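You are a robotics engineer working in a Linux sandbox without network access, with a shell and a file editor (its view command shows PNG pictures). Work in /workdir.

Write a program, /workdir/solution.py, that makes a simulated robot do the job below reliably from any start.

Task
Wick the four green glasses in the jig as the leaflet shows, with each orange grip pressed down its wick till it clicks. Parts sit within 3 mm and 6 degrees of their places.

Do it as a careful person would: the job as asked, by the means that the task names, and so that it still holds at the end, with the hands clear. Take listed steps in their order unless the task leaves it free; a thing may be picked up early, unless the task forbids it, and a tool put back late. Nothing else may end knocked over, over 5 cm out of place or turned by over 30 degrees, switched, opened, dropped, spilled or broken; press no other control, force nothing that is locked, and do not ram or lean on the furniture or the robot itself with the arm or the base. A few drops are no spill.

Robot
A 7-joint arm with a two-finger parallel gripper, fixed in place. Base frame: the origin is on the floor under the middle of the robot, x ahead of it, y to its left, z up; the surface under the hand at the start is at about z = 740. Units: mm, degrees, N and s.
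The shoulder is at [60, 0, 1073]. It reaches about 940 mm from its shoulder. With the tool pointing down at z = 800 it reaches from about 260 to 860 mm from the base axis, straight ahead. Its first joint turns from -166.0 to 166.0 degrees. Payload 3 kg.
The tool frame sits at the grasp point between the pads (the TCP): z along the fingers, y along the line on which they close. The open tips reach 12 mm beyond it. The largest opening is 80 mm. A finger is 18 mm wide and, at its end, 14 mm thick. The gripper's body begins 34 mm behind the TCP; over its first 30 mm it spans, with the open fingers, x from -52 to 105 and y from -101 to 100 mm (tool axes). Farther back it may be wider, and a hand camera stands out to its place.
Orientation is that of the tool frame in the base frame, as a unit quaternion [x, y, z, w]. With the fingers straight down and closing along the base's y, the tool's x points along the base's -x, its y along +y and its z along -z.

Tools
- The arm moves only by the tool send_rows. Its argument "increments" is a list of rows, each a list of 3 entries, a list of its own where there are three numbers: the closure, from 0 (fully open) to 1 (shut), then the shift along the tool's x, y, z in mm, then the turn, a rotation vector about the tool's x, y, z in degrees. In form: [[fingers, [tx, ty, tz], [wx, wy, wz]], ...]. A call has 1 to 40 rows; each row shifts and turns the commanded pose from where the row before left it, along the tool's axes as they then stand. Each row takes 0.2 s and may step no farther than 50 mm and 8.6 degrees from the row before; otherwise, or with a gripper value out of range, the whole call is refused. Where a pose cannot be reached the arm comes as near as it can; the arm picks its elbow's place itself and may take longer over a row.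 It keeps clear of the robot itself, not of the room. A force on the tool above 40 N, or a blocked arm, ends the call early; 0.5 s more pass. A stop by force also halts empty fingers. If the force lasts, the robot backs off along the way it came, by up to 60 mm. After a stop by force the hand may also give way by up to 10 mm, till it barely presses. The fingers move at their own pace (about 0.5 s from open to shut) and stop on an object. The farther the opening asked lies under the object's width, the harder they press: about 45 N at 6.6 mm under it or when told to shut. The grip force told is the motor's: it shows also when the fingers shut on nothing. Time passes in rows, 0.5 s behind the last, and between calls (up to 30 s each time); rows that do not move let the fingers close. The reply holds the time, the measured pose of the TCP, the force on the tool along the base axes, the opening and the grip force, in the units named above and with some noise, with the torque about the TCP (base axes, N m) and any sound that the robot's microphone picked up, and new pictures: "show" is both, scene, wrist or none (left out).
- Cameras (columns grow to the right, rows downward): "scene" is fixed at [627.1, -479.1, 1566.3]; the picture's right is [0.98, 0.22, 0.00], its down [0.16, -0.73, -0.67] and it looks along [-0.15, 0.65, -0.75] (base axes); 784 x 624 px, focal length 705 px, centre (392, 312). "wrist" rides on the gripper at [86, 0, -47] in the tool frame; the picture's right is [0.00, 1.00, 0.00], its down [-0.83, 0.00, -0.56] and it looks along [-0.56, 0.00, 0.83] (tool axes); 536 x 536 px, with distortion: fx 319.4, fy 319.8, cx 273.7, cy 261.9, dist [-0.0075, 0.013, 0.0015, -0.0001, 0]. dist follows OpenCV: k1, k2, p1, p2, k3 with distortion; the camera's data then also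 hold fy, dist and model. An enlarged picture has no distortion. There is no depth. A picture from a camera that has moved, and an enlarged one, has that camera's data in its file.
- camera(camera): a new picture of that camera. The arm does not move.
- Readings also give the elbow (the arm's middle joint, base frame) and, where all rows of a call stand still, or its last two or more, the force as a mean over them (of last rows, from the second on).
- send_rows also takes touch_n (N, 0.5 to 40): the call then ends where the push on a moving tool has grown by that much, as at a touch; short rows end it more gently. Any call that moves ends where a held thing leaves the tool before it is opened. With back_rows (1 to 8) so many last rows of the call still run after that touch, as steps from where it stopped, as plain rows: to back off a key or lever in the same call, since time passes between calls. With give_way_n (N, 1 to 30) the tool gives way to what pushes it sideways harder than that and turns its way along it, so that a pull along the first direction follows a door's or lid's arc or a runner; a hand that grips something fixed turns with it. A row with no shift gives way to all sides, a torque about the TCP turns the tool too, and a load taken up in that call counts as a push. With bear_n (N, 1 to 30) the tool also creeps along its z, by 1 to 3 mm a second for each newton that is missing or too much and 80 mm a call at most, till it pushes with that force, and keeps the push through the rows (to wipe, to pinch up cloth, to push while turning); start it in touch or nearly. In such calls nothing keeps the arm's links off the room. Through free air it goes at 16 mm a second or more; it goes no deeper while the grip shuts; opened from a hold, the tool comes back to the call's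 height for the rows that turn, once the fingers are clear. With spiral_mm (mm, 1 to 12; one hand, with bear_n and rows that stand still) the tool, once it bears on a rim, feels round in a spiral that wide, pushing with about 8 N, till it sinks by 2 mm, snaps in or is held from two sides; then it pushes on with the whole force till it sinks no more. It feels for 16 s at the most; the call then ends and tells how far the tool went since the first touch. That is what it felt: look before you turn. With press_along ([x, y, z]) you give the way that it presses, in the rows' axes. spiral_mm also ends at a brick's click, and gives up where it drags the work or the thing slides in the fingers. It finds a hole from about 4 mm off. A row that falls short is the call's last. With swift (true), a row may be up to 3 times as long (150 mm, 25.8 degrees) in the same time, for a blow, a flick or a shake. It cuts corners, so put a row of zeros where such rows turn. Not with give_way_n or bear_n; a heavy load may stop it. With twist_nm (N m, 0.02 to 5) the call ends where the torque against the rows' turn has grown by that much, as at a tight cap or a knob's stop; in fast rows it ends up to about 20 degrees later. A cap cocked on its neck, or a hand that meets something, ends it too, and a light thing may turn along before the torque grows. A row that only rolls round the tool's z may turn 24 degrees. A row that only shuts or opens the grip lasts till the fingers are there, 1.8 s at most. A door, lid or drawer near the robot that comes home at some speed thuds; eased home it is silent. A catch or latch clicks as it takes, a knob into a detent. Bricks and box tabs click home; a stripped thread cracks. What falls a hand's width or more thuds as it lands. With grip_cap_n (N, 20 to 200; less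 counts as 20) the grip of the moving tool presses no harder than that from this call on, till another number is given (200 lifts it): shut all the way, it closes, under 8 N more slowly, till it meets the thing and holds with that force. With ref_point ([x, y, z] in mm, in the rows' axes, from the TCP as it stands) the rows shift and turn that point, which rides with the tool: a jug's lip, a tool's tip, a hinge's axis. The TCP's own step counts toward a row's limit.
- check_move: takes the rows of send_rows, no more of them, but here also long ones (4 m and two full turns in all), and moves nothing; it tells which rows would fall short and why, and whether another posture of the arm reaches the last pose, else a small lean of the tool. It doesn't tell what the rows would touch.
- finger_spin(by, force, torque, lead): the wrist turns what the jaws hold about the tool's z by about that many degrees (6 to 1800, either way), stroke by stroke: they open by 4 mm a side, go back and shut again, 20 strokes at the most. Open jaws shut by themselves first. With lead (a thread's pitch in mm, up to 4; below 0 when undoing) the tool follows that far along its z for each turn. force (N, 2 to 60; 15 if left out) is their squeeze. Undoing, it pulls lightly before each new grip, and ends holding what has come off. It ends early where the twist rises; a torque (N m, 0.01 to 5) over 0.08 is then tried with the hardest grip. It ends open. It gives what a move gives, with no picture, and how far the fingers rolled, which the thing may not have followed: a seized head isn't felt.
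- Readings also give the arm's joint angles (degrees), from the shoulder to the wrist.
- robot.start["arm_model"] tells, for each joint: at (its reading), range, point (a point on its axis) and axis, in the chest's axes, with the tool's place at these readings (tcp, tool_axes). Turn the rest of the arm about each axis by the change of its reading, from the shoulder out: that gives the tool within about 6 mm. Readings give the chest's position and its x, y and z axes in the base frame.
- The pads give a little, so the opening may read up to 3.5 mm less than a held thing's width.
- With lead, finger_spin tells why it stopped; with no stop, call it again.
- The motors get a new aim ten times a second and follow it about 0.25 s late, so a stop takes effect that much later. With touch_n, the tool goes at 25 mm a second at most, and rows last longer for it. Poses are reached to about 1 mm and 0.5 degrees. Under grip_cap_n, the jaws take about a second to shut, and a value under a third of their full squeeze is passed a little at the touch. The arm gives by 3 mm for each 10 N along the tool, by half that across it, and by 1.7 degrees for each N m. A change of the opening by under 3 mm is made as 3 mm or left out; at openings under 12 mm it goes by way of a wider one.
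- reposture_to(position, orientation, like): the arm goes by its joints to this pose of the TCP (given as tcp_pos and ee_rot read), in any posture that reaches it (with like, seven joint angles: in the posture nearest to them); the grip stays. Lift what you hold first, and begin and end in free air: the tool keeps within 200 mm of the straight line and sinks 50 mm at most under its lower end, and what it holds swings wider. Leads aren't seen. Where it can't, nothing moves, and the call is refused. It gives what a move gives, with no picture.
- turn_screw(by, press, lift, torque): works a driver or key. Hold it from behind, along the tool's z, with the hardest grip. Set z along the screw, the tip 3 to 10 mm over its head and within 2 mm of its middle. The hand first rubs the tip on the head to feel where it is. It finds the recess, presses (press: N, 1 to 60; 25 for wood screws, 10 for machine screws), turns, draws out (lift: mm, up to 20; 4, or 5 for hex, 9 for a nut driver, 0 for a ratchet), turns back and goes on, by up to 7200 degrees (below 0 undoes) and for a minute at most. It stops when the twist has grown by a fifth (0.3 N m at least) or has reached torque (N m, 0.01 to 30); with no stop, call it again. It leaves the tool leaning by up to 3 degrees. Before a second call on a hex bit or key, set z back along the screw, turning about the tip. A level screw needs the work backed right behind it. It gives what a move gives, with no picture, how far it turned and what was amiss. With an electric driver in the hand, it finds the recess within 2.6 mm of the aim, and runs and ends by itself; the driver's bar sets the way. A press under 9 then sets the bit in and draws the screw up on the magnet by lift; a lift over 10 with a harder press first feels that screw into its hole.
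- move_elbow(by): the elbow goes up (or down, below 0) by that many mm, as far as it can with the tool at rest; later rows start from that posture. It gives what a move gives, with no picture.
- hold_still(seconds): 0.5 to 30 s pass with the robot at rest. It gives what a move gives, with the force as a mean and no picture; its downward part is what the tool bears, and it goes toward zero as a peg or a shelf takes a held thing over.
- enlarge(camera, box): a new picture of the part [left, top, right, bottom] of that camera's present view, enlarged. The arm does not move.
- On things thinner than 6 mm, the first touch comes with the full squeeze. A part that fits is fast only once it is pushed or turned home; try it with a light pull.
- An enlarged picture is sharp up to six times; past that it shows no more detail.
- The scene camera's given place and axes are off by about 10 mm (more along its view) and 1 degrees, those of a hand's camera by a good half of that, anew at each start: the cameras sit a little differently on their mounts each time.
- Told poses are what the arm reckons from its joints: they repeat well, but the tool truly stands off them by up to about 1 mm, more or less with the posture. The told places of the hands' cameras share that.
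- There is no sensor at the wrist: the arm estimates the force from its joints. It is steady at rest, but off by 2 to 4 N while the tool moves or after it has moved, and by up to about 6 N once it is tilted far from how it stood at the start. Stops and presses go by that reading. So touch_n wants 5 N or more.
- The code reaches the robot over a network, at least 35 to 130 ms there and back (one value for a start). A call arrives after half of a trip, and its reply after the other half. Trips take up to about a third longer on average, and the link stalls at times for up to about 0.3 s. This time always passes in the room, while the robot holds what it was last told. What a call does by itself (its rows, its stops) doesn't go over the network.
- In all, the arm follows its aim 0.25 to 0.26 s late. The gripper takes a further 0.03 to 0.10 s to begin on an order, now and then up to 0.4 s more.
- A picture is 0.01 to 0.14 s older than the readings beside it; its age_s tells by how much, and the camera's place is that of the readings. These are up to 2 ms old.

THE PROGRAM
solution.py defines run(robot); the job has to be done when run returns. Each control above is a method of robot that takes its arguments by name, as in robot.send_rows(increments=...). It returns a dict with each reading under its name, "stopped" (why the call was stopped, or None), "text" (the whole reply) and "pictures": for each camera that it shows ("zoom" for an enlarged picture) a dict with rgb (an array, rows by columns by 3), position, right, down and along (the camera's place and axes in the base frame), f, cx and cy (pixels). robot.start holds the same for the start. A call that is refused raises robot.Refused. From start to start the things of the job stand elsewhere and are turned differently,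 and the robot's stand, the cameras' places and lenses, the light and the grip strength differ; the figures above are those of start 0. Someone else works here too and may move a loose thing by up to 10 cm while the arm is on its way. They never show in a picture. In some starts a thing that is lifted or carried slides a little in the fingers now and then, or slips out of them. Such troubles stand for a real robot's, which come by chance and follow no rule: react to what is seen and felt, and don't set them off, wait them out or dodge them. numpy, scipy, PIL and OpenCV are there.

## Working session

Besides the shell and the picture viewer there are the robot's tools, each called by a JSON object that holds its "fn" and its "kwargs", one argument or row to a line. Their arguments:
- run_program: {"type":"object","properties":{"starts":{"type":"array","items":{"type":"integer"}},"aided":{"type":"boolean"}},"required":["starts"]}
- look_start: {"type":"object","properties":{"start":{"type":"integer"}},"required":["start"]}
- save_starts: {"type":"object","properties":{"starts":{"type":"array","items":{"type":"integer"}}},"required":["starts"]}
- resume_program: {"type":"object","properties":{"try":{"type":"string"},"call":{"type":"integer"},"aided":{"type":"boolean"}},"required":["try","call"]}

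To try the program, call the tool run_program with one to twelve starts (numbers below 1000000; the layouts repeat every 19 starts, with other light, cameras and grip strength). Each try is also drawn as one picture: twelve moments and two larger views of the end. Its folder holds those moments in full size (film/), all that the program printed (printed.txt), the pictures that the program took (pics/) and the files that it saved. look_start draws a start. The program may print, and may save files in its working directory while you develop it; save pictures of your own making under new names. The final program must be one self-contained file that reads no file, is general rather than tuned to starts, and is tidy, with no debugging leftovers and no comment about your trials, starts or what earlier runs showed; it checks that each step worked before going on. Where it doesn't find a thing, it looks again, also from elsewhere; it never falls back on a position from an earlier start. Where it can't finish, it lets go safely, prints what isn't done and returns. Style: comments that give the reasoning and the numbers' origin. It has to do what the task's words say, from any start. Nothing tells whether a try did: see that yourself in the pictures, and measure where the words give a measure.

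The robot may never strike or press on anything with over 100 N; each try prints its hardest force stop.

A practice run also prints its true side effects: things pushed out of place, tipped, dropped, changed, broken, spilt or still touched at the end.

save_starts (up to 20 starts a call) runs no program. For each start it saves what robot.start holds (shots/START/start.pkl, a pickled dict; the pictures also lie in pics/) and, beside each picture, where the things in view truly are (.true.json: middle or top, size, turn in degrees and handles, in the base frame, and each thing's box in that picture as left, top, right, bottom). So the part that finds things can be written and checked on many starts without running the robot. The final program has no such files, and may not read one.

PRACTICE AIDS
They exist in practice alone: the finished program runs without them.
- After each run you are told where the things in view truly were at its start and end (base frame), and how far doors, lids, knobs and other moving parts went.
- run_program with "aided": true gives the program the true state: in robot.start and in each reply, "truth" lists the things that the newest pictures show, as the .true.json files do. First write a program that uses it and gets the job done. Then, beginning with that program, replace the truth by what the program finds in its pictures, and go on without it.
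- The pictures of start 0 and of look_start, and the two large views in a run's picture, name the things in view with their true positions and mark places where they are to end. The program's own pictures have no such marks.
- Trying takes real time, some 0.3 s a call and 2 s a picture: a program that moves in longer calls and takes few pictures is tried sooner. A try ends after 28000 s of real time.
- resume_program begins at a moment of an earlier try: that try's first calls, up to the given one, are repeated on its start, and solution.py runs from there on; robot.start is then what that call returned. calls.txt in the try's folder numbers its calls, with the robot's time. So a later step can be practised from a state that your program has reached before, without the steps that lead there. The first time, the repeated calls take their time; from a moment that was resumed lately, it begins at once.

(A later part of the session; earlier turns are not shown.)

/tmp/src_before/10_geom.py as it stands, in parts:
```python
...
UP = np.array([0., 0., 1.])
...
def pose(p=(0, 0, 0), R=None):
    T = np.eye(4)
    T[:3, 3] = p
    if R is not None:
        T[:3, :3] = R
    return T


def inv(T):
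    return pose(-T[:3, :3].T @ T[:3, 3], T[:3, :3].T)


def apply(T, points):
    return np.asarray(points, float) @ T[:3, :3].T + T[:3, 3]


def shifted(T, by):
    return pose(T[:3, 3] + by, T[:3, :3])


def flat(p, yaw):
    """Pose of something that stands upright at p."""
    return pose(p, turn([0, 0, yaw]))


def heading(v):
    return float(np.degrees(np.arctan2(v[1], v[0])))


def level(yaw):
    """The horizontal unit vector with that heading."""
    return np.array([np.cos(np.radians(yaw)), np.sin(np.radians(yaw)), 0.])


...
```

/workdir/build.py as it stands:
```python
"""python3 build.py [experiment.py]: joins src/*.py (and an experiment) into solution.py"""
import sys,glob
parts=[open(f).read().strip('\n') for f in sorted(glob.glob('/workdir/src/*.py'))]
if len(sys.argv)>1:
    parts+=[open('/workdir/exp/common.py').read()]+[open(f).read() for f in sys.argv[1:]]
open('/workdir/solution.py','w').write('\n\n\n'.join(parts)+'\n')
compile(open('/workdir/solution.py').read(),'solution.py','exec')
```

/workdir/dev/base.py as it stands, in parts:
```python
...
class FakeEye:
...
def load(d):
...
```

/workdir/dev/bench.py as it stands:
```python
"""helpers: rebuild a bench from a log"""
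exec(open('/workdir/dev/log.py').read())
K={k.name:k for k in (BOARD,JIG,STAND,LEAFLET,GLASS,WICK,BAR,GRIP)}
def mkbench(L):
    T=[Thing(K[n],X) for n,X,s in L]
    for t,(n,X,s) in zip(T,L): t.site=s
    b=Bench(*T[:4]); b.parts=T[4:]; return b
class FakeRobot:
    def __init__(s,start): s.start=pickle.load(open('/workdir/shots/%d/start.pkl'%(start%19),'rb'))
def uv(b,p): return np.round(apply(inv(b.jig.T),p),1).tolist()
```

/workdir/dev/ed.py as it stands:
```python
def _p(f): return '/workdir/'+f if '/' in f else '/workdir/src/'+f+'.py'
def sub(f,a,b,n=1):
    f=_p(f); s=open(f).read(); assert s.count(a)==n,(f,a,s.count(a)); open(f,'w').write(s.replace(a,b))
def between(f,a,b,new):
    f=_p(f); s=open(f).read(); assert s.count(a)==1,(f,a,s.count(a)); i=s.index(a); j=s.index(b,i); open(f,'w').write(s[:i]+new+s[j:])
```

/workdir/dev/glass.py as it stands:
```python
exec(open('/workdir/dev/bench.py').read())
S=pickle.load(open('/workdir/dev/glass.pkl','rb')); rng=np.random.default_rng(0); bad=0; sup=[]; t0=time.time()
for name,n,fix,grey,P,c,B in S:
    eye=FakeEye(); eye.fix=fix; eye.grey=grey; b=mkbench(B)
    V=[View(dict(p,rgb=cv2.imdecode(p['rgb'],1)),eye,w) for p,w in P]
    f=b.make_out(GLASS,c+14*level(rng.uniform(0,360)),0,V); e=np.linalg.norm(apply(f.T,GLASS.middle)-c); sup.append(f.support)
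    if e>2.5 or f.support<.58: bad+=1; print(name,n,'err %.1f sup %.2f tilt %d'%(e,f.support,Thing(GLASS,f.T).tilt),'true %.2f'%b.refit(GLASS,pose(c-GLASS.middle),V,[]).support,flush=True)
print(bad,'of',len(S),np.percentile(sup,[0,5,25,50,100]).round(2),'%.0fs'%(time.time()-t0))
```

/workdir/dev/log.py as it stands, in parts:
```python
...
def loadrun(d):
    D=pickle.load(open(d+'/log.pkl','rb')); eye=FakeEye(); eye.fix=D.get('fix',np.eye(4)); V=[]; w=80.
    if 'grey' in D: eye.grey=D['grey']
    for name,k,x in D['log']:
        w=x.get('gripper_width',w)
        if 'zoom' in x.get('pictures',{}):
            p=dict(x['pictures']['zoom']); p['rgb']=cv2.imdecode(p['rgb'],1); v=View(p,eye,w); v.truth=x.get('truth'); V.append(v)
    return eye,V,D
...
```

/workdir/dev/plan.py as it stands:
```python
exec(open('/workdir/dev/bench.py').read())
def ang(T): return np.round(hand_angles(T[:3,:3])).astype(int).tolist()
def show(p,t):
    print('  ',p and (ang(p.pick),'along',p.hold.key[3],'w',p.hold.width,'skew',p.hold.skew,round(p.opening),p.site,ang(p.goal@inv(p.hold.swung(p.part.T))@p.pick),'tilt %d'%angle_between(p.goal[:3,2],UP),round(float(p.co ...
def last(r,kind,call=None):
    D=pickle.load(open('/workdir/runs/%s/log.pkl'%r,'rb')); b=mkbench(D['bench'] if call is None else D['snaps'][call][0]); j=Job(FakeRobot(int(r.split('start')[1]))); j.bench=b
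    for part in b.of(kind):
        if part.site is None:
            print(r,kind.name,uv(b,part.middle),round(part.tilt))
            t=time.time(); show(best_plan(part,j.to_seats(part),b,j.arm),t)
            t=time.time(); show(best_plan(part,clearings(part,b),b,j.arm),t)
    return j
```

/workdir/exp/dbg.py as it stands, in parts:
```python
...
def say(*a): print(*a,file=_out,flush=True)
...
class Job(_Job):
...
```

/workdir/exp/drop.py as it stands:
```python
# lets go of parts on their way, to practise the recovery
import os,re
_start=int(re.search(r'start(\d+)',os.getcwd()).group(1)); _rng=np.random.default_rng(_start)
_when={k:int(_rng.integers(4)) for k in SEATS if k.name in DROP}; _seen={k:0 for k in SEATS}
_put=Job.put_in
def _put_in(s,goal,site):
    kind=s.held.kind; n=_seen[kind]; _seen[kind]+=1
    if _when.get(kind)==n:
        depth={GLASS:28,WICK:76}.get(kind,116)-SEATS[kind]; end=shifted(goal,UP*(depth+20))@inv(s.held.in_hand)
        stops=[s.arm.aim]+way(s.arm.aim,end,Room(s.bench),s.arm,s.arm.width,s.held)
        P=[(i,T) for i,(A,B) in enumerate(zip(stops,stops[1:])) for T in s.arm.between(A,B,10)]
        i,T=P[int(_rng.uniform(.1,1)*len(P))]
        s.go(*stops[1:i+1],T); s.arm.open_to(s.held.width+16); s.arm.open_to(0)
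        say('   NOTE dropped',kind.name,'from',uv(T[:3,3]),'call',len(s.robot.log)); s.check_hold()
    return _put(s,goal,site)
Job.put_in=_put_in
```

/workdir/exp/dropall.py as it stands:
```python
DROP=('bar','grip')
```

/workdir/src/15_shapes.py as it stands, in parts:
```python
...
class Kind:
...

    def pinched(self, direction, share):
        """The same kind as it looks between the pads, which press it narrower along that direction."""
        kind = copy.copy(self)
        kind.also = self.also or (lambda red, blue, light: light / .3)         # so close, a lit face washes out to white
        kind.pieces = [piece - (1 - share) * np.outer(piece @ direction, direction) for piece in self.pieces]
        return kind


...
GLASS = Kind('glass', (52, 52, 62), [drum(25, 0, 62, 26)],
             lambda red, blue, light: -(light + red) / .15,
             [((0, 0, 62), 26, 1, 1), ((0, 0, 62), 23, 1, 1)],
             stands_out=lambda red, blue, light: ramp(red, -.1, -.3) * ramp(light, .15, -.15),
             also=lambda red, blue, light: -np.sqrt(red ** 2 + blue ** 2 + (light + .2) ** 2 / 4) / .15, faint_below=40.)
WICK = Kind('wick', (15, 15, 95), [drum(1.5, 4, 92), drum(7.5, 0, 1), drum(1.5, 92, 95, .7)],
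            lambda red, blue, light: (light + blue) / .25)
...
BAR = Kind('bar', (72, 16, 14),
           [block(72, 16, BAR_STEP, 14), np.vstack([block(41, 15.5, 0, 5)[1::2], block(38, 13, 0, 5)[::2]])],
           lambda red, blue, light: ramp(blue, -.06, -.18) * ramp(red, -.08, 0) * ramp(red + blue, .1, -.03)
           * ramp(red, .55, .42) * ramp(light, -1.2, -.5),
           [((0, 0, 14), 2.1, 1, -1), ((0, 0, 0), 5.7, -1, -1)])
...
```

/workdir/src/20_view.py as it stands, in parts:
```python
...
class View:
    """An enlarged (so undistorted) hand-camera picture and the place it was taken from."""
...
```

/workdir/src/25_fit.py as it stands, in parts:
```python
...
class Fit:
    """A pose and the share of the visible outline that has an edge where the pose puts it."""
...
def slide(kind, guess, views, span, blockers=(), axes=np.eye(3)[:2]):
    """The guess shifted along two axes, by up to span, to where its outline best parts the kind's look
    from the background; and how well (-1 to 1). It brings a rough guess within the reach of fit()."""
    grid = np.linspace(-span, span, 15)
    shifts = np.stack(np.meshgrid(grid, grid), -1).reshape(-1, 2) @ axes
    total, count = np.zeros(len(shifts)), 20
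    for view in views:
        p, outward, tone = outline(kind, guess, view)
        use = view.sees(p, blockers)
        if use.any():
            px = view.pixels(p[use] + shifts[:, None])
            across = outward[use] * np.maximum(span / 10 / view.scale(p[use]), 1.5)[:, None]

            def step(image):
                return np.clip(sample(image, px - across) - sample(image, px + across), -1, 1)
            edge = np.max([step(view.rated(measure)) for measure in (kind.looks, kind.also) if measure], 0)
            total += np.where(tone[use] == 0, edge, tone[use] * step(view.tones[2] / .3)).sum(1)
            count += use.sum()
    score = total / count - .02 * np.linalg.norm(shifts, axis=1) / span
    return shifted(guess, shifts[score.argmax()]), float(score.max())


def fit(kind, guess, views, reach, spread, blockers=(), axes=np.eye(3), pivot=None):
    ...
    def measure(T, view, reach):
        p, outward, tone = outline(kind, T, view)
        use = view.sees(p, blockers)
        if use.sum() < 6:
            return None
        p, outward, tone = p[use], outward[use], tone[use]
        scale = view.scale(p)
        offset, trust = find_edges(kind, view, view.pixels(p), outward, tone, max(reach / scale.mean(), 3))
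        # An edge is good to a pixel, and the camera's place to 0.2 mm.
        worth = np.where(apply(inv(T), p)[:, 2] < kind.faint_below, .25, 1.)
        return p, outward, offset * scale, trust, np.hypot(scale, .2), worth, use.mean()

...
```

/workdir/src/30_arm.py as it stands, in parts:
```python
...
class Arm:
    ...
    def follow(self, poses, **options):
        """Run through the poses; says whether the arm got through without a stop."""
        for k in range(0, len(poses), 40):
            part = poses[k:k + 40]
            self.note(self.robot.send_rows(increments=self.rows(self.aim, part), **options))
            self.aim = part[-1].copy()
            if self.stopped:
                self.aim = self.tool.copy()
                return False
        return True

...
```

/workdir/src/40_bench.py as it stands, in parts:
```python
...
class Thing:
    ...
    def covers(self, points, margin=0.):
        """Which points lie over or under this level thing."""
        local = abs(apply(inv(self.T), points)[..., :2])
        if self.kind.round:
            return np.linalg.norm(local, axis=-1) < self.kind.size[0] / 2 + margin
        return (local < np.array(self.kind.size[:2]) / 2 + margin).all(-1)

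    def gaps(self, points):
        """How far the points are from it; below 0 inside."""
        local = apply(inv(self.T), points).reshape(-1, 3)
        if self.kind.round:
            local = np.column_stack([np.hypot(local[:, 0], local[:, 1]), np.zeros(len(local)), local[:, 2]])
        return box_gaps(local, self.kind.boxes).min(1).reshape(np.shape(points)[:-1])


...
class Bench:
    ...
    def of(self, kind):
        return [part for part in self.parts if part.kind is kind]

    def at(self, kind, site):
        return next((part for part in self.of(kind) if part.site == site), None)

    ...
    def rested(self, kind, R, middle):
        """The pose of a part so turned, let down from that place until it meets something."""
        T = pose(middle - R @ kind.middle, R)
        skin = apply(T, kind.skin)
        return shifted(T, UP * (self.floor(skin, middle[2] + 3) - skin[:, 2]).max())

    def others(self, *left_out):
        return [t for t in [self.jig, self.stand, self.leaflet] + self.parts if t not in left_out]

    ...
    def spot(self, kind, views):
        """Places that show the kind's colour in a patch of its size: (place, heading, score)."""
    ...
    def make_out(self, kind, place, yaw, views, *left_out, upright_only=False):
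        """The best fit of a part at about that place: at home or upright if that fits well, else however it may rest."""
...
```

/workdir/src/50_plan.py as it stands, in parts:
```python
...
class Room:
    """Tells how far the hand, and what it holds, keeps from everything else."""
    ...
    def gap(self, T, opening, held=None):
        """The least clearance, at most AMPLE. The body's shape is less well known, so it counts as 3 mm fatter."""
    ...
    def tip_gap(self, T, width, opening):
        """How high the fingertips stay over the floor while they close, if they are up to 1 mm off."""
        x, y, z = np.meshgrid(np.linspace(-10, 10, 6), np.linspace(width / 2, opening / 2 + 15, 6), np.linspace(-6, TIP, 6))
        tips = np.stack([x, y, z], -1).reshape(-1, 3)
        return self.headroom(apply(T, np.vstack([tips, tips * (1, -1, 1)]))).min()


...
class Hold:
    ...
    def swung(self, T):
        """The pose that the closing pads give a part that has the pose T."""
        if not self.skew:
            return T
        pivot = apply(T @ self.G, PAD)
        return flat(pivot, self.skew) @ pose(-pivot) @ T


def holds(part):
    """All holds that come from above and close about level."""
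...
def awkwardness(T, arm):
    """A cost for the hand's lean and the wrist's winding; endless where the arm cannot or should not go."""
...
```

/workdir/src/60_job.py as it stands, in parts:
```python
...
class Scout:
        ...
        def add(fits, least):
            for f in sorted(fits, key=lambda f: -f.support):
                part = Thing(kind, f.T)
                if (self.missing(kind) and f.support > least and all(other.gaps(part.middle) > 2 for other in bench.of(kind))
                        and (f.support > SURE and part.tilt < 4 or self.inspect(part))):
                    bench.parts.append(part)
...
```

```bash
cd /workdir; python3 - <<'E'
exec(open('/workdir/dev/ed.py').read())
sub('15_shapes','''    def pinched(self, direction, share):''','''    def worth(self, T, points):
        """How much these points of its outline count."""
        return np.where(apply(inv(T), points)[:, 2] < self.faint_below, .25, 1.)

    def pinched(self, direction, share):''')
sub('25_fit','''            total += np.where(tone[use] == 0, edge, tone[use] * step(view.tones[2] / .3)).sum(1)
            count += use.sum()
''','''            worth = kind.worth(guess, p[use])
            total += np.where(tone[use] == 0, edge, tone[use] * step(view.tones[2] / .3)) @ worth
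            count += worth.sum()
''')
sub('25_fit','''        worth = np.where(apply(inv(T), p)[:, 2] < kind.faint_below, .25, 1.)
        return p, outward, offset * scale, trust, np.hypot(scale, .2), worth, use.mean()''','''        return p, outward, offset * scale, trust, np.hypot(scale, .2), kind.worth(T, p), use.mean()''')
E
python3 build.py; cat > /tmp/d.py <<'E'
exec(open('/workdir/dev/plan.py').read())
eye,V,D=loadrun('/workdir/runs/028_start83')
b=mkbench(D['bench']); b.parts=[]; c=np.array([374,630,783.])
for vs in (V[10:13],V[25:28],V[63:66],V[1:10],V[52:60]):
  out=[]
  for a in range(0,360,60):
    p=c+13*level(a); T,s=slide(GLASS,b.rested(GLASS,np.eye(3),p),vs,26.7,[]); f=b.make_out(GLASS,p,0,vs,upright_only=True)
    out.append('%.0f>%.0f(%.2f)'%(np.linalg.norm(T[:2,3]-c[:2]),np.linalg.norm(f.T[:2,3]-c[:2]),f.support))
  print(out)
E
python3 /tmp/d.py
```

```text
['2>0(0.70)', '1>0(0.68)', '1>0(0.67)', '2>0(0.68)', '1>0(0.68)', '1>0(0.69)']
['2>0(0.65)', '1>0(0.67)', '1>0(0.66)', '2>0(0.66)', '1>0(0.66)', '1>0(0.66)']
['2>0(0.68)', '1>0(0.69)', '1>0(0.66)', '2>0(0.69)', '1>0(0.68)', '1>0(0.66)']
['2>1(0.64)', '1>1(0.64)', '3>1(0.63)', '2>1(0.64)', '3>1(0.64)', '1>1(0.64)']
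['2>0(0.69)', '1>0(0.69)', '1>0(0.69)', '2>0(0.69)', '3>0(0.69)', '1>0(0.69)']
```

```bash
cd /workdir; sed -i 's/c+14\*level/c+19*level/' dev/glass.py; (timeout 500 python3 dev/glass.py > /tmp/g.txt &); cat > dev/setup.py <<'E'
"""how well the set-up views alone give each glass"""
exec(open('/workdir/dev/bench.py').read())
import glob
E=[]
for d in sorted(glob.glob('/workdir/runs/02[4-8]_*')):
    D=pickle.load(open(d+'/log.pkl','rb')); P=[(x['pictures']['zoom'],x.get('truth')) for n,k,x in D['log'] if 'zoom' in x.get('pictures',{})][1:10]
    eye=FakeEye(); eye.fix=D['fix']; eye.grey=D['grey']; b=mkbench(D['bench'][:4])
    V=[View(dict(p,rgb=cv2.imdecode(p['rgb'],1)),eye,80) for p,_ in P]
    C={tuple(t['centre']):t['tilt'] for _,T in P for t in T if 'glass' in t['name']}
    F=[b.make_out(GLASS,p,y,V,upright_only=True) for p,y,_ in b.spot(GLASS,V)]
    for c,tilt in C.items():
        f=max([f for f in F if np.linalg.norm(apply(f.T,GLASS.middle)-c)<25] or [Fit(np.eye(4),0,[],0)],key=lambda f:f.support); e=np.linalg.norm(apply(f.T,GLASS.middle)-c); E.append((e,f.support))
        if e>3 or f.support<.5: print(d[-11:],uv(b,np.array(c)),tilt,'err %.1f sup %.2f'%(e,f.support),flush=True)
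print(len(E),np.percentile(E,[5,50,95],axis=0).round(2).tolist())
E
timeout 560 python3 dev/setup.py; cat /tmp/g.txt
```

```text
025_start61 [-344.5, -159.0, 31.1] 0 err 12.9 sup 0.50
026_start61 [-344.8, -157.8, 31.6] 0 err 9.1 sup 0.47
026_start63 [-257.0, 151.5, 26.3] 25 err 8.1 sup 0.42
028_start76 [-321.5, 149.4, 25.5] 20 err 10.1 sup 0.54
028_start78 [-353.4, -26.4, 31.6] 0 err 12.1 sup 0.46
028_start81 [-322.2, -155.5, 32.9] 0 err 7.0 sup 0.43
028_start82 [-257.8, 146.3, 26.7] 25 err 5.5 sup 0.43
028_start83 [-347.6, -93.0, 31.6] 0 err 11.1 sup 0.35
136 [[0.36, 0.53], [1.11, 0.77], [5.84, 0.85]]
```

```bash
cd /workdir; cat /tmp/g.txt; pgrep -f dev/glass.py; python3 dev/story.py 028 2>/dev/null | grep -A3 "slipped\|not caught" | cut -c1-150 | head -40
```

```text
0 of 86 [0.61 0.66 0.73 0.76 0.82] 136s
   !! pick the grip was not caught 
   inspect False grip [-74, 118, 759.6] v82 sup 0.03 err [-20.6 94.7 -0.4] tilt 0.0/0
   count grip missing 0 [ ['([9, 66, 759.1], 0, None)']
PICK grip [48, -161, 759.3] tilt 0 hand [12, 0, 0] along 0 site 2 [28, 0, 0] cost 4.6 call 319
--
   !! pick the bar was not caught 
   inspect False bar [353, 112, 758.4] v59 sup 0.05 err [66.4 22.6 -0.6] tilt 0.0/0
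   count bar missing 0 [( ['([322, 49, 758.7], 0, None)']
PICK bar [146, 119, 758.4] tilt 0 hand [-154, 7, 0] along 0 site 0 [135, 7, 0] cost 4.6 call 199
```

```bash
cd /workdir; cat > exp/shift.py <<'E'
# corrupts the belief about the stand and the jig, to practise finding them again
_adv=Job.advance; _done=set()
def _advance(s,kind):
    b=s.bench
    if _start>100 and s.held is None and kind in (GLASS,WICK) and kind not in _done and (kind is WICK or b.at(GLASS,0)):
        _done.add(kind); t=b.jig if kind is GLASS else b.stand
        D=flat(t.middle*(1,1,0)+apply(pose(R=b.jig.T[:3,:3]),(25,30,0) if kind is GLASS else (-20,-60,0)),8 if kind is GLASS else 15)@pose(-t.middle*(1,1,0))
        for p in [p for p in b.parts if t.covers(p.middle)]+[t]: p.T=D@p.T
        say('   NOTE belief shifted',t.kind.name)
    return _adv(s,kind)
Job.advance=_advance
if _start>100: _when.clear()
E
python3 build.py exp/dbg.py exp/dropall.py exp/drop.py exp/shift.py
```

```text
(no output)
```

{"fn": "run_program", "kwargs": {
  "starts": [69,71,117,122],
  "aided": true
}}

```text
start 69: the program ran to its end; ended at 1846 s after 831 calls; force stops 0; side effects: none; picture: runs/029_start69/film.png
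truly, at the start (base frame, mm): wicking jig middle [502.0, 231.0, 766.0], turned -45.0 degrees; candle glass middle [251.0, 380.0, 783.0], turned 26.0 degrees; candle glass middle [483.0, 387.0, 783.0], turned 9.0 degrees; candle glass middle [293.0, 526.0, 783.0], turned -133.0 degrees; candle glass middle [192.0, 305.0, 783.0], turned 178.0 degrees; waxed wick middle [622.0, 26.0, 805.0], turned -45.0 degrees; waxed wick middle [653.0, -5.0, 805.0], turned -45.0 degrees; waxed wick middle [684.0, -36.0, 805.0], turned -45.0 degrees; waxed wick middle [715.0, -67.0, 805.0], turned -45.0 degrees; centring bar middle [675.0, 72.0, 759.0], turned 41.0 degrees; centring bar middle [651.0, 221.0, 759.0], turned 126.0 degrees; centring bar middle [585.0, -26.0, 759.0], turned 159.0 degrees; centring bar middle [530.0, 64.0, 759.0], turned 163.0 degrees; wick grip middle [331.0, 188.0, 760.0], turned -57.0 degrees; wick grip middle [403.0, 83.0, 760.0], turned 78.0 degrees; wick grip middle [484.0, -4.0, 760.0], turned -21.0 degrees
truly, at the end (base frame, mm): wicking jig middle [502.0, 231.0, 766.0], turned -45.0 degrees; candle glass middle [416.0, 318.0, 797.0], turned 4.0 degrees; candle glass middle [589.0, 143.0, 797.0], turned -26.0 degrees; candle glass middle [473.0, 260.0, 797.0], turned 163.0 degrees; candle glass middle [531.0, 202.0, 797.0], turned 102.0 degrees; waxed wick middle [417.0, 318.0, 820.0], turned -19.0 degrees; waxed wick middle [474.0, 261.0, 820.0], turned -33.0 degrees; waxed wick middle [531.0, 202.0, 820.0], turned 1.0 degrees; waxed wick middle [590.0, 143.0, 820.0], turned -134.0 degrees; centring bar middle [417.0, 318.0, 830.0], turned 45.0 degrees; centring bar middle [590.0, 143.0, 830.0], turned 46.0 degrees; centring bar middle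 [474.0, 260.0, 830.0], turned 45.0 degrees; centring bar middle [531.0, 202.0, 830.0], turned 45.0 degrees; wick grip middle [417.0, 318.0, 845.0], turned -58.0 degrees; wick grip middle [590.0, 143.0, 845.0], turned -21.0 degrees; wick grip middle [474.0, 261.0, 845.0], turned 12.0 degrees

start 71: the program ran to its end; ended at 1117 s after 534 calls; force stops 0; side effects: none; picture: runs/029_start71/film.png
truly, at the start (base frame, mm): wicking jig middle [537.0, 407.0, 766.0], turned -45.0 degrees; candle glass middle [239.0, 477.0, 783.0], turned 157.0 degrees; candle glass middle [351.0, 590.0, 783.0], turned -69.0 degrees; candle glass middle [187.0, 558.0, 783.0], turned -84.0 degrees; candle glass middle [425.0, 698.0, 783.0], turned -171.0 degrees; waxed wick middle [657.0, 203.0, 805.0], turned -45.0 degrees; waxed wick middle [688.0, 172.0, 805.0], turned -45.0 degrees; waxed wick middle [719.0, 141.0, 805.0], turned -45.0 degrees; waxed wick middle [750.0, 110.0, 805.0], turned -45.0 degrees; centring bar middle [728.0, 280.0, 759.0], turned 45.0 degrees; centring bar middle [555.0, 243.0, 759.0], turned 67.0 degrees; centring bar middle [846.0, 206.0, 759.0], turned 3.0 degrees; centring bar middle [686.0, 112.0, 759.0], turned -42.0 degrees; wick grip middle [409.0, 383.0, 760.0], turned -161.0 degrees; wick grip middle [442.0, 327.0, 760.0], turned 62.0 degrees; wick grip middle [564.0, 163.0, 760.0], turned -41.0 degrees
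truly, at the end (base frame, mm): wicking jig middle [537.0, 407.0, 766.0], turned -45.0 degrees; candle glass middle [624.0, 321.0, 797.0], turned 90.0 degrees; candle glass middle [567.0, 379.0, 797.0], turned -146.0 degrees; candle glass middle [508.0, 437.0, 797.0], turned -77.0 degrees; candle glass middle [450.0, 495.0, 797.0], turned 174.0 degrees; waxed wick middle [451.0, 496.0, 820.0], turned -12.0 degrees; waxed wick middle [507.0, 437.0, 820.0], turned -29.0 degrees; waxed wick middle [568.0, 379.0, 820.0], turned -31.0 degrees; waxed wick middle [624.0, 322.0, 820.0], turned -45.0 degrees; centring bar middle [636.0, 417.0, 759.0], turned 90.0 degrees; centring bar middle [624.0, 321.0, 830.0], turned 45.0 degrees; centring bar middle [567.0, 379.0, 830.0], turned 45.0 degrees; centring bar middle [451.0, 496.0, 830.0], turned 46.0 degrees; wick grip middle [451.0, 496.0, 845.0], turned -137.0 degrees; wick grip middle [568.0, 379.0, 845.0], turned 61.0 degrees; wick grip middle [624.0, 322.0, 845.0], turned -26.0 degrees
Not done: pocket 2 lacks its bar.

start 117: the program ran to its end; ended at 738 s after 384 calls; force stops 0; side effects: none; picture: runs/029_start117/film.png
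truly, at the start (base frame, mm): wicking jig middle [573.0, 231.0, 766.0], turned -45.0 degrees; candle glass middle [217.0, 359.0, 783.0], turned -173.0 degrees; candle glass middle [452.0, 520.0, 783.0], turned -174.0 degrees; candle glass middle [399.0, 368.0, 783.0], turned 38.0 degrees; candle glass middle [373.0, 279.0, 783.0], turned -31.0 degrees; waxed wick middle [692.0, 26.0, 805.0], turned -45.0 degrees; waxed wick middle [723.0, -5.0, 805.0], turned -45.0 degrees; waxed wick middle [754.0, -36.0, 805.0], turned -45.0 degrees; waxed wick middle [786.0, -67.0, 805.0], turned -45.0 degrees; centring bar middle [764.0, 103.0, 759.0], turned 45.0 degrees; centring bar middle [706.0, 235.0, 759.0], turned -11.0 degrees; centring bar middle [765.0, 185.0, 759.0], turned -121.0 degrees; centring bar middle [865.0, 17.0, 759.0], turned 3.0 degrees; wick grip middle [454.0, 229.0, 760.0], turned -45.0 degrees; wick grip middle [404.0, 157.0, 760.0], turned 108.0 degrees; wick grip middle [443.0, 172.0, 760.0], turned 162.0 degrees
truly, at the end (base frame, mm): wicking jig middle [573.0, 231.0, 766.0], turned -45.0 degrees; candle glass middle [661.0, 144.0, 797.0], turned 121.0 degrees; candle glass middle [601.0, 202.0, 797.0], turned 127.0 degrees; candle glass middle [486.0, 317.0, 797.0], turned -8.0 degrees; candle glass middle [543.0, 259.0, 797.0], turned -66.0 degrees; waxed wick middle [486.0, 318.0, 820.0], turned 21.0 degrees; waxed wick middle [661.0, 145.0, 820.0], turned -46.0 degrees; waxed wick middle [543.0, 260.0, 820.0], turned 5.0 degrees; waxed wick middle [601.0, 203.0, 820.0], turned -3.0 degrees; centring bar middle [542.0, 260.0, 830.0], turned -135.0 degrees; centring bar middle [601.0, 203.0, 830.0], turned -133.0 degrees; centring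 bar middle [661.0, 145.0, 830.0], turned -133.0 degrees; centring bar middle [486.0, 317.0, 830.0], turned 45.0 degrees; wick grip middle [543.0, 260.0, 845.0], turned -29.0 degrees; wick grip middle [661.0, 145.0, 845.0], turned 93.0 degrees; wick grip middle [601.0, 203.0, 845.0], turned 163.0 degrees

start 122: the program ran to its end; ended at 771 s after 368 calls; force stops 0; side effects: none; picture: runs/029_start122/film.png
truly, at the start (base frame, mm): wicking jig middle [573.0, 301.0, 766.0], turned -45.0 degrees; candle glass middle [362.0, 413.0, 783.0], turned 163.0 degrees; candle glass middle [265.0, 390.0, 783.0], turned -87.0 degrees; candle glass middle [375.0, 580.0, 783.0], turned -18.0 degrees; candle glass middle [274.0, 518.0, 783.0], turned 113.0 degrees; waxed wick middle [692.0, 97.0, 805.0], turned -45.0 degrees; waxed wick middle [723.0, 66.0, 805.0], turned -45.0 degrees; waxed wick middle [754.0, 35.0, 805.0], turned -45.0 degrees; waxed wick middle [786.0, 4.0, 805.0], turned -45.0 degrees; centring bar middle [760.0, 284.0, 759.0], turned 115.0 degrees; centring bar middle [598.0, 124.0, 759.0], turned -12.0 degrees; centring bar middle [739.0, 131.0, 759.0], turned -24.0 degrees; centring bar middle [907.0, 136.0, 759.0], turned 9.0 degrees; wick grip middle [393.0, 235.0, 760.0], turned 63.0 degrees; wick grip middle [465.0, 211.0, 760.0], turned 173.0 degrees; wick grip middle [639.0, 338.0, 760.0], turned 155.0 degrees
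truly, at the end (base frame, mm): wicking jig middle [573.0, 301.0, 766.0], turned -45.0 degrees; candle glass middle [485.0, 388.0, 797.0], turned 163.0 degrees; candle glass middle [544.0, 329.0, 797.0], turned -148.0 degrees; candle glass middle [661.0, 215.0, 797.0], turned -61.0 degrees; candle glass middle [602.0, 272.0, 797.0], turned 54.0 degrees; waxed wick middle [486.0, 388.0, 820.0], turned -20.0 degrees; waxed wick middle [544.0, 329.0, 820.0], turned 5.0 degrees; waxed wick middle [603.0, 272.0, 820.0], turned -36.0 degrees; waxed wick middle [661.0, 215.0, 820.0], turned 4.0 degrees; centring bar middle [486.0, 388.0, 830.0], turned -135.0 degrees; centring bar middle [603.0, 271.0, 830.0], turned -135.0 degrees; centring bar middle [661.0, 214.0, 830.0], turned 45.0 degrees; centring bar middle [544.0, 330.0, 830.0], turned 45.0 degrees; wick grip middle [544.0, 329.0, 845.0], turned 63.0 degrees; wick grip middle [486.0, 388.0, 845.0], turned -171.0 degrees; wick grip middle [603.0, 272.0, 845.0], turned 170.0 degrees
```

```bash
cd /workdir; for s in 69 71; do echo == $s; sed -n '/NOTE dropped/,$p' runs/029_start$s/steps.txt | grep -v "fit#\|touch\|width\|tab v\|^count\|inspect True\|LOOK ROUND" | cut -c1-140 | head -42; done; for s in 117 122; do grep -A5 "NOTE belief" runs/029_start$s/steps.txt | grep "NOTE\|!!" | cut -c1-130; done
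```

```text
== 69
   NOTE dropped bar from [23, 61, 907.7] call 266
  !! advance the bar slipped out of the fingers | t 512.3 tcp [22, 61, 907.3] w 0.0
PICK bar [241, -124, 757.9] tilt 0 hand [69, -7, 0] along 0 open 80.0 site 1 [-45, -8, 0] skew 0 cost 3.8 call 294
PICK bar [138, -99, 757.5] tilt 0 hand [73, 0, 0] along 0 open 80.0 site 2 [-45, 0, 0] skew 0 cost 4.3 call 306
PICK bar [235, 9, 757.7] tilt 0 hand [31, 8, 0] along 24 open 36.126019365758154 site 0 [45, 7, 0] skew -10 cost 7.0 call 318
PICK bar [36, 88, 757.7] tilt 179 hand [28, 30, 0] along 0 open 80.0 site None [30, -37, 0] skew 0 cost 65.3 call 333
   PUT DOWN [-261, -112, 771.5] tilt 112
  !! go a move was cut short (out of reach) | t 768.9 tcp [-261, -115, 859.8] w 71.0
   NOTE unwind [-1.7, -22.6, 90.7, 172.5, 43.1, -15.2, 19.0]
   REPLAN site None [30, -38, 0] call 355
   PUT DOWN [-261, -112, 771.5] tilt 112
  !! go a move was cut short (out of reach) | t 815.9 tcp [-262, -114, 826.3] w 70.7
   NOTE unwind [-4.5, -19.2, 95.6, 170.2, 56.4, -17.0, 6.9]
   REPLAN site None [30, -38, 0] call 373
   PUT DOWN [-261, -112, 771.5] tilt 112
  !! go a move was cut short (out of reach) | t 864.7 tcp [-262, -114, 826.2] w 70.7
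   NOTE unwind [-4.5, -19.5, 95.4, 170.2, 55.5, -16.8, 7.6]
   REPLAN site None [30, -38, 0] call 390
   PUT DOWN [-261, -112, 771.5] tilt 112
   HEARD thud 908.0
  !! go the bar slipped out of the fingers | t 908.0 tcp [-273, -73, 988.2] w 0.0
   inspect False bar [20, -18, 837.8] v103 sup 0.22 [0.27 0.23 0.15] err [-28.1   2.9   7.8] tilt 0.0/0
   inspect False bar [30, 3, 857.8] v106 sup 0.23 [0.31 0.29 0.05] err [-5.4 10.7 27.8] tilt 84.7/0
   inspect False bar [55, 18, 785.9] v109 sup 0.18 [0.15 0.21 0.17] err [ 22.7   3.9 -44.1] tilt 0.0/0
   inspect False bar [-10, 5, 837.1] v112 sup 0.18 [0.04 0.22 0.28] err [ 25.1 -18.5   7.1] tilt 0.0/0
PICK bar [-277, -71, 755.0] tilt 0 hand [140, 0, 0] along 0 open 80.0 site 3 [-45, 0, 0] skew 0 cost 3.1 call 468
  !! see_held the bar has slid in the fingers | t 1081.2 tcp [123, 0, 906.9] w 71.3
   REPLAN site 3 [-45, 13, 0] call 479
  !! put_in the bar would not go in | t 1097.2 tcp [125, -1, 889.0] w 71.3
   REPLAN site 3 [-45, 13, 0] call 490
  !! see_held the bar has slid in the fingers | t 1103.5 tcp [125, 0, 905.1] w 71.3
   REPLAN site None [60, 30, 0] call 496
   PUT DOWN [-299, 34, 751.0] tilt 1
PICK bar [-299, 34, 758.0] tilt 179 hand [60, 45, 0] along 0 open 80.0 site None [60, -30, 0] skew 0 cost 60.7 call 508
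   PUT DOWN [-277, -112, 766.1] tilt 105
PICK bar [-278, -107, 759.9] tilt 90 hand [60, 45, 0] along 0 open 80.0 site None [0, -30, 0] skew 0 cost 15.9 call 535
   PUT DOWN [-340, 13, 756.8] tilt 15
PICK bar [-342, 13, 758.9] tilt 0 hand [0, 0, 0] along 0 open 80.0 site 3 [-45, 0, 0] skew 0 cost 3.1 call 565
PICK grip [308, 105, 758.9] tilt 0 hand [10, 0, 0] along 0 open 31.0 site 2 [25, 0, 0] skew 0 cost 4.7 call 583
PICK grip [154, -180, 758.8] tilt 0 hand [1, 0, 0] along 0 open 31.0 site 1 [30, 0, 0] skew 0 cost 4.7 call 601
PICK grip [35, -175, 759.0] tilt 0 hand [9, 0, 0] along 0 open 31.0 site 0 [38, 0, 0] skew 0 cost 4.8 call 620
   NOTE dropped grip from [-103, -21, 900.8] call 631
== 71
   NOTE dropped bar from [118, 25, 905.8] call 223
  !! advance the bar slipped out of the fingers | t 461.8 tcp [118, 26, 905.9] w 0.0
   inspect False bar [-324, -11, 757.9] v71 sup 0.00 [0. 0. 0.] err [-149.9  135.1  -72.1] tilt 0.0/0
  !! advance no bar is to be had | t 536.7 tcp [88, 88, 884.4] w 79.9
SWEEP v75
  !! advance no bar is to be had | t 642.5 tcp [-31, 22, 919.4] w 79.9
SWEEP v92
  !! advance no bar is to be had | t 756.8 tcp [-32, 22, 919.0] w 79.9
SWEEP v109
  !! advance no bar is to be had | t 862.3 tcp [-31, 21, 919.5] w 79.9
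SWEEP v126
PICK grip [-73, -109, 758.7] tilt 0 hand [42, 0, 0] along 0 open 31.0 site 0 [57, 0, 0] skew 0 cost 4.5 call 464
PICK grip [154, 124, 759.4] tilt 0 hand [65, 0, 0] along 0 open 31.0 site 3 [34, 0, 0] skew 0 cost 4.8 call 477
   HEARD thud 1013.4
   NOTE dropped grip from [135, 47, 901.7] call 485
  !! advance the grip slipped out of the fingers | t 1014.5 tcp [135, 46, 902.0] w 0.0
PICK grip [192, -155, 758.9] tilt 0 hand [16, 0, 0] along 0 open 31.0 site 3 [31, 0, 0] skew 0 cost 4.8 call 498
PICK grip [-10, -125, 759.1] tilt 0 hand [37, 0, 0] along 0 open 31.0 site 2 [37, 0, 0] skew 0 cost 5.1 call 510
cpu {'travel': 8, 'look': 6, 'calibrate': 3, 'set_up': 12, 'make_out': 26, 'way': 9, 'inspect': 28, 'count_in': 24, 'best_plan': 94, 'pick':
   NOTE belief shifted jig
   NOTE belief shifted stand
  !! pick the wick is not where it was | t 292.2 tcp [210, -137, 891.2] w 19.0
   NOTE block moved stand [56.63 29.17  0.  ] 
   NOTE belief shifted jig
   NOTE belief shifted stand
  !! pick the wick is not where it was | t 317.6 tcp [211, -138, 891.4] w 19.2
   NOTE block moved stand [56.84 29.08 -0.  ] 
```

```bash
cd /workdir; cat > /tmp/b.py <<'E'
exec(open('/workdir/dev/plan.py').read())
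import glob
rows=[]
for d in sorted(glob.glob('/workdir/runs/02[5-9]_*')):
    L=pickle.load(open(d+'/log.pkl','rb'))['log']
    for n,k,x in L:
        if 'tcp_pos' in x and x['tcp_pos'][2]<900:
            p=np.array(x['tcp_pos']); z=Rotation.from_quat(x['ee_rot']).as_matrix()[:,2]; be=heading(p-(60,0,0))
            o,s=np.degrees(np.arcsin([z@level(be),z@level(be+90)]))
            rows.append((o,abs(s),np.hypot(*p[:2]),abs(x['joint angles'][2]),abs(x['joint angles'][4]),'out of reach' in x['text']))
R=np.array(rows)
for o0,o1 in ((5,12),(12,20),(20,27),(27,40)):
    for s0,s1 in ((0,6),(6,12),(12,18),(18,50)):
        m=(R[:,0]>=o0)&(R[:,0]<o1)&(R[:,1]>=s0)&(R[:,1]<s1)
        if m.any(): print('out',o0,o1,'side',s0,s1,'n',m.sum(),'j3',np.percentile(R[m,3],[50,100]).round(),'j5',np.percentile(R[m,4],[50,100]).round(),'fail',int(R[m,5].sum()))
D=pickle.load(open('/workdir/runs/029_start71/log.pkl','rb')); b=mkbench(D['snaps'][464][0]); j=Job(FakeRobot(71)); j.bench=b
part=[p for p in b.of(BAR) if p.site is None][0]; print(uv(b,part.middle),part.tilt,uv(b,b.leaflet.T[:3,3])); room=Room(b,part); res=[]
for hold in holds(part):
    sw=hold.swung(part.T); a=awkwardness(sw@hold.G,j.arm)
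    if np.isfinite(a):
        T=sw@hold.G; k=np.radians(abs(hold.skew)); op=min(hold.width/np.cos(k)+22*np.tan(k)+8,80)
        T=shifted(T,UP*max(1-room.tip_gap(T,hold.width,op),0))
        res.append((round(min(room.gap(T,op),room.gap(T,hold.width)),1),ang(T),hold.key[3:],hold.skew,round(min(t.gaps(apply(sw,BAR.skin)).min() for t in b.others(part)),1)))
for r in sorted(res,key=lambda r:-r[0])[:8]: print(r)
E
python3 build.py; python3 /tmp/b.py
```

```text
out 5 12 side 0 6 n 348 j3 [ 6. 40.] j5 [ 9. 41.] fail 13
out 5 12 side 6 12 n 12 j3 [17. 18.] j5 [1. 8.] fail 3
out 5 12 side 12 18 n 62 j3 [17. 34.] j5 [ 4. 24.] fail 28
out 5 12 side 18 50 n 7 j3 [136. 147.] j5 [16. 46.] fail 3
out 12 20 side 0 6 n 92 j3 [12. 31.] j5 [14. 39.] fail 12
out 12 20 side 6 12 n 32 j3 [13. 21.] j5 [ 8. 26.] fail 12
out 20 27 side 0 6 n 5 j3 [7. 8.] j5 [6. 6.] fail 0
out 20 27 side 6 12 n 12 j3 [35. 39.] j5 [34. 52.] fail 3
out 27 40 side 0 6 n 72 j3 [19. 74.] j5 [ 28. 152.] fail 24
out 27 40 side 6 12 n 11 j3 [150. 158.] j5 [  8. 152.] fail 5
out 27 40 side 18 50 n 18 j3 [  9. 134.] j5 [108. 114.] fail 5
[63.4, 75.4, 7.3] 179.58452775366067 [48.3, 188.5, -12.1]
(np.float64(9.1), [60, 23, 0], (0, 16), -30, np.float64(-4.0))
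(np.float64(9.0), [50, 23, 0], (-12, 16), -40, np.float64(-0.3))
(np.float64(8.3), [70, 23, 0], (12, 16), -20, np.float64(-5.5))
(np.float64(5.0), [60, 23, 0], (-12, 16), -30, np.float64(-0.9))
(np.float64(4.1), [-130, -8, 0], (24, 16), -40, np.float64(-7.5))
(np.float64(4.0), [70, 15, 0], (12, 16), -20, np.float64(-5.5))
(np.float64(3.6), [70, 15, 0], (24, 16), -20, np.float64(-7.4))
(np.float64(3.6), [-130, -23, 0], (-12, 16), -40, np.float64(-0.3))
```

```bash
cd /workdir; cat > /tmp/b.py <<'E'
exec(open('/workdir/dev/plan.py').read())
import glob,collections,re
C=collections.Counter()
for d in sorted(glob.glob('/workdir/runs/02[5-9]_*')):
    L=pickle.load(open(d+'/log.pkl','rb'))['log']
    for n,k,x in L:
        if 'tcp_pos' in x and 'out of reach' in x['text']:
            C[(n,re.sub(r'[\d.]+','#',[l for l in x['text'].split('\n') if 'out of reach' in l][0])[:150])]+=1
            if n=='send_rows':
                p=np.array(x['tcp_pos']); z=Rotation.from_quat(x['ee_rot']).as_matrix()[:,2]; be=heading(p-(60,0,0))
                print(d[-11:],round(np.hypot(*p[:2])),round(p[2]),np.degrees(np.arcsin([z@level(be),z@level(be+90)])).round(),np.round(x['joint angles']).astype(int))
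for k,v in C.items(): print(v,k)
E
python3 /tmp/b.py
```

```text
029_start69 410 860 [ 31. -19.] [-35 -24 120 172  27 -26  35]
029_start69 410 826 [ 31. -19.] [-49 -30 134 170  21 -33  43]
029_start69 411 826 [ 31. -19.] [-50 -30 134 170  21 -33  42]
2868 ('move_elbow', 'out of reach, approached as far as the arm can: row #')
3 ('send_rows', "out of reach, approached as far as the arm can: row # (row #: the arm would meet the robot's body; short by # mm and # degrees)")
```

```bash
cd /workdir; ls; wc -l src/*.py solution.py; ls runs | tail -30
```

```text
build.py
dev
devlib.py
exp
mont.py
pics
runs
shots
solution.py
src
start0
    10 src/00_head.py
    85 src/10_geom.py
   121 src/15_shapes.py
   129 src/20_view.py
   291 src/25_fit.py
   147 src/30_arm.py
   258 src/40_bench.py
   239 src/50_plan.py
   226 src/60_job.py
   312 src/70_work.py
  1836 solution.py
  3654 total
024_start55
024_start56
025_start49
025_start60
025_start61
025_start62
026_start61
026_start63
026_start64
026_start65
026_start66
026_start68
027_start69
027_start70
027_start71
027_start72
028_start76
028_start77
028_start78
028_start79
028_start80
028_start81
028_start82
028_start83
028_start84
028_start87
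029_start117
029_start122
029_start69
029_start71
```

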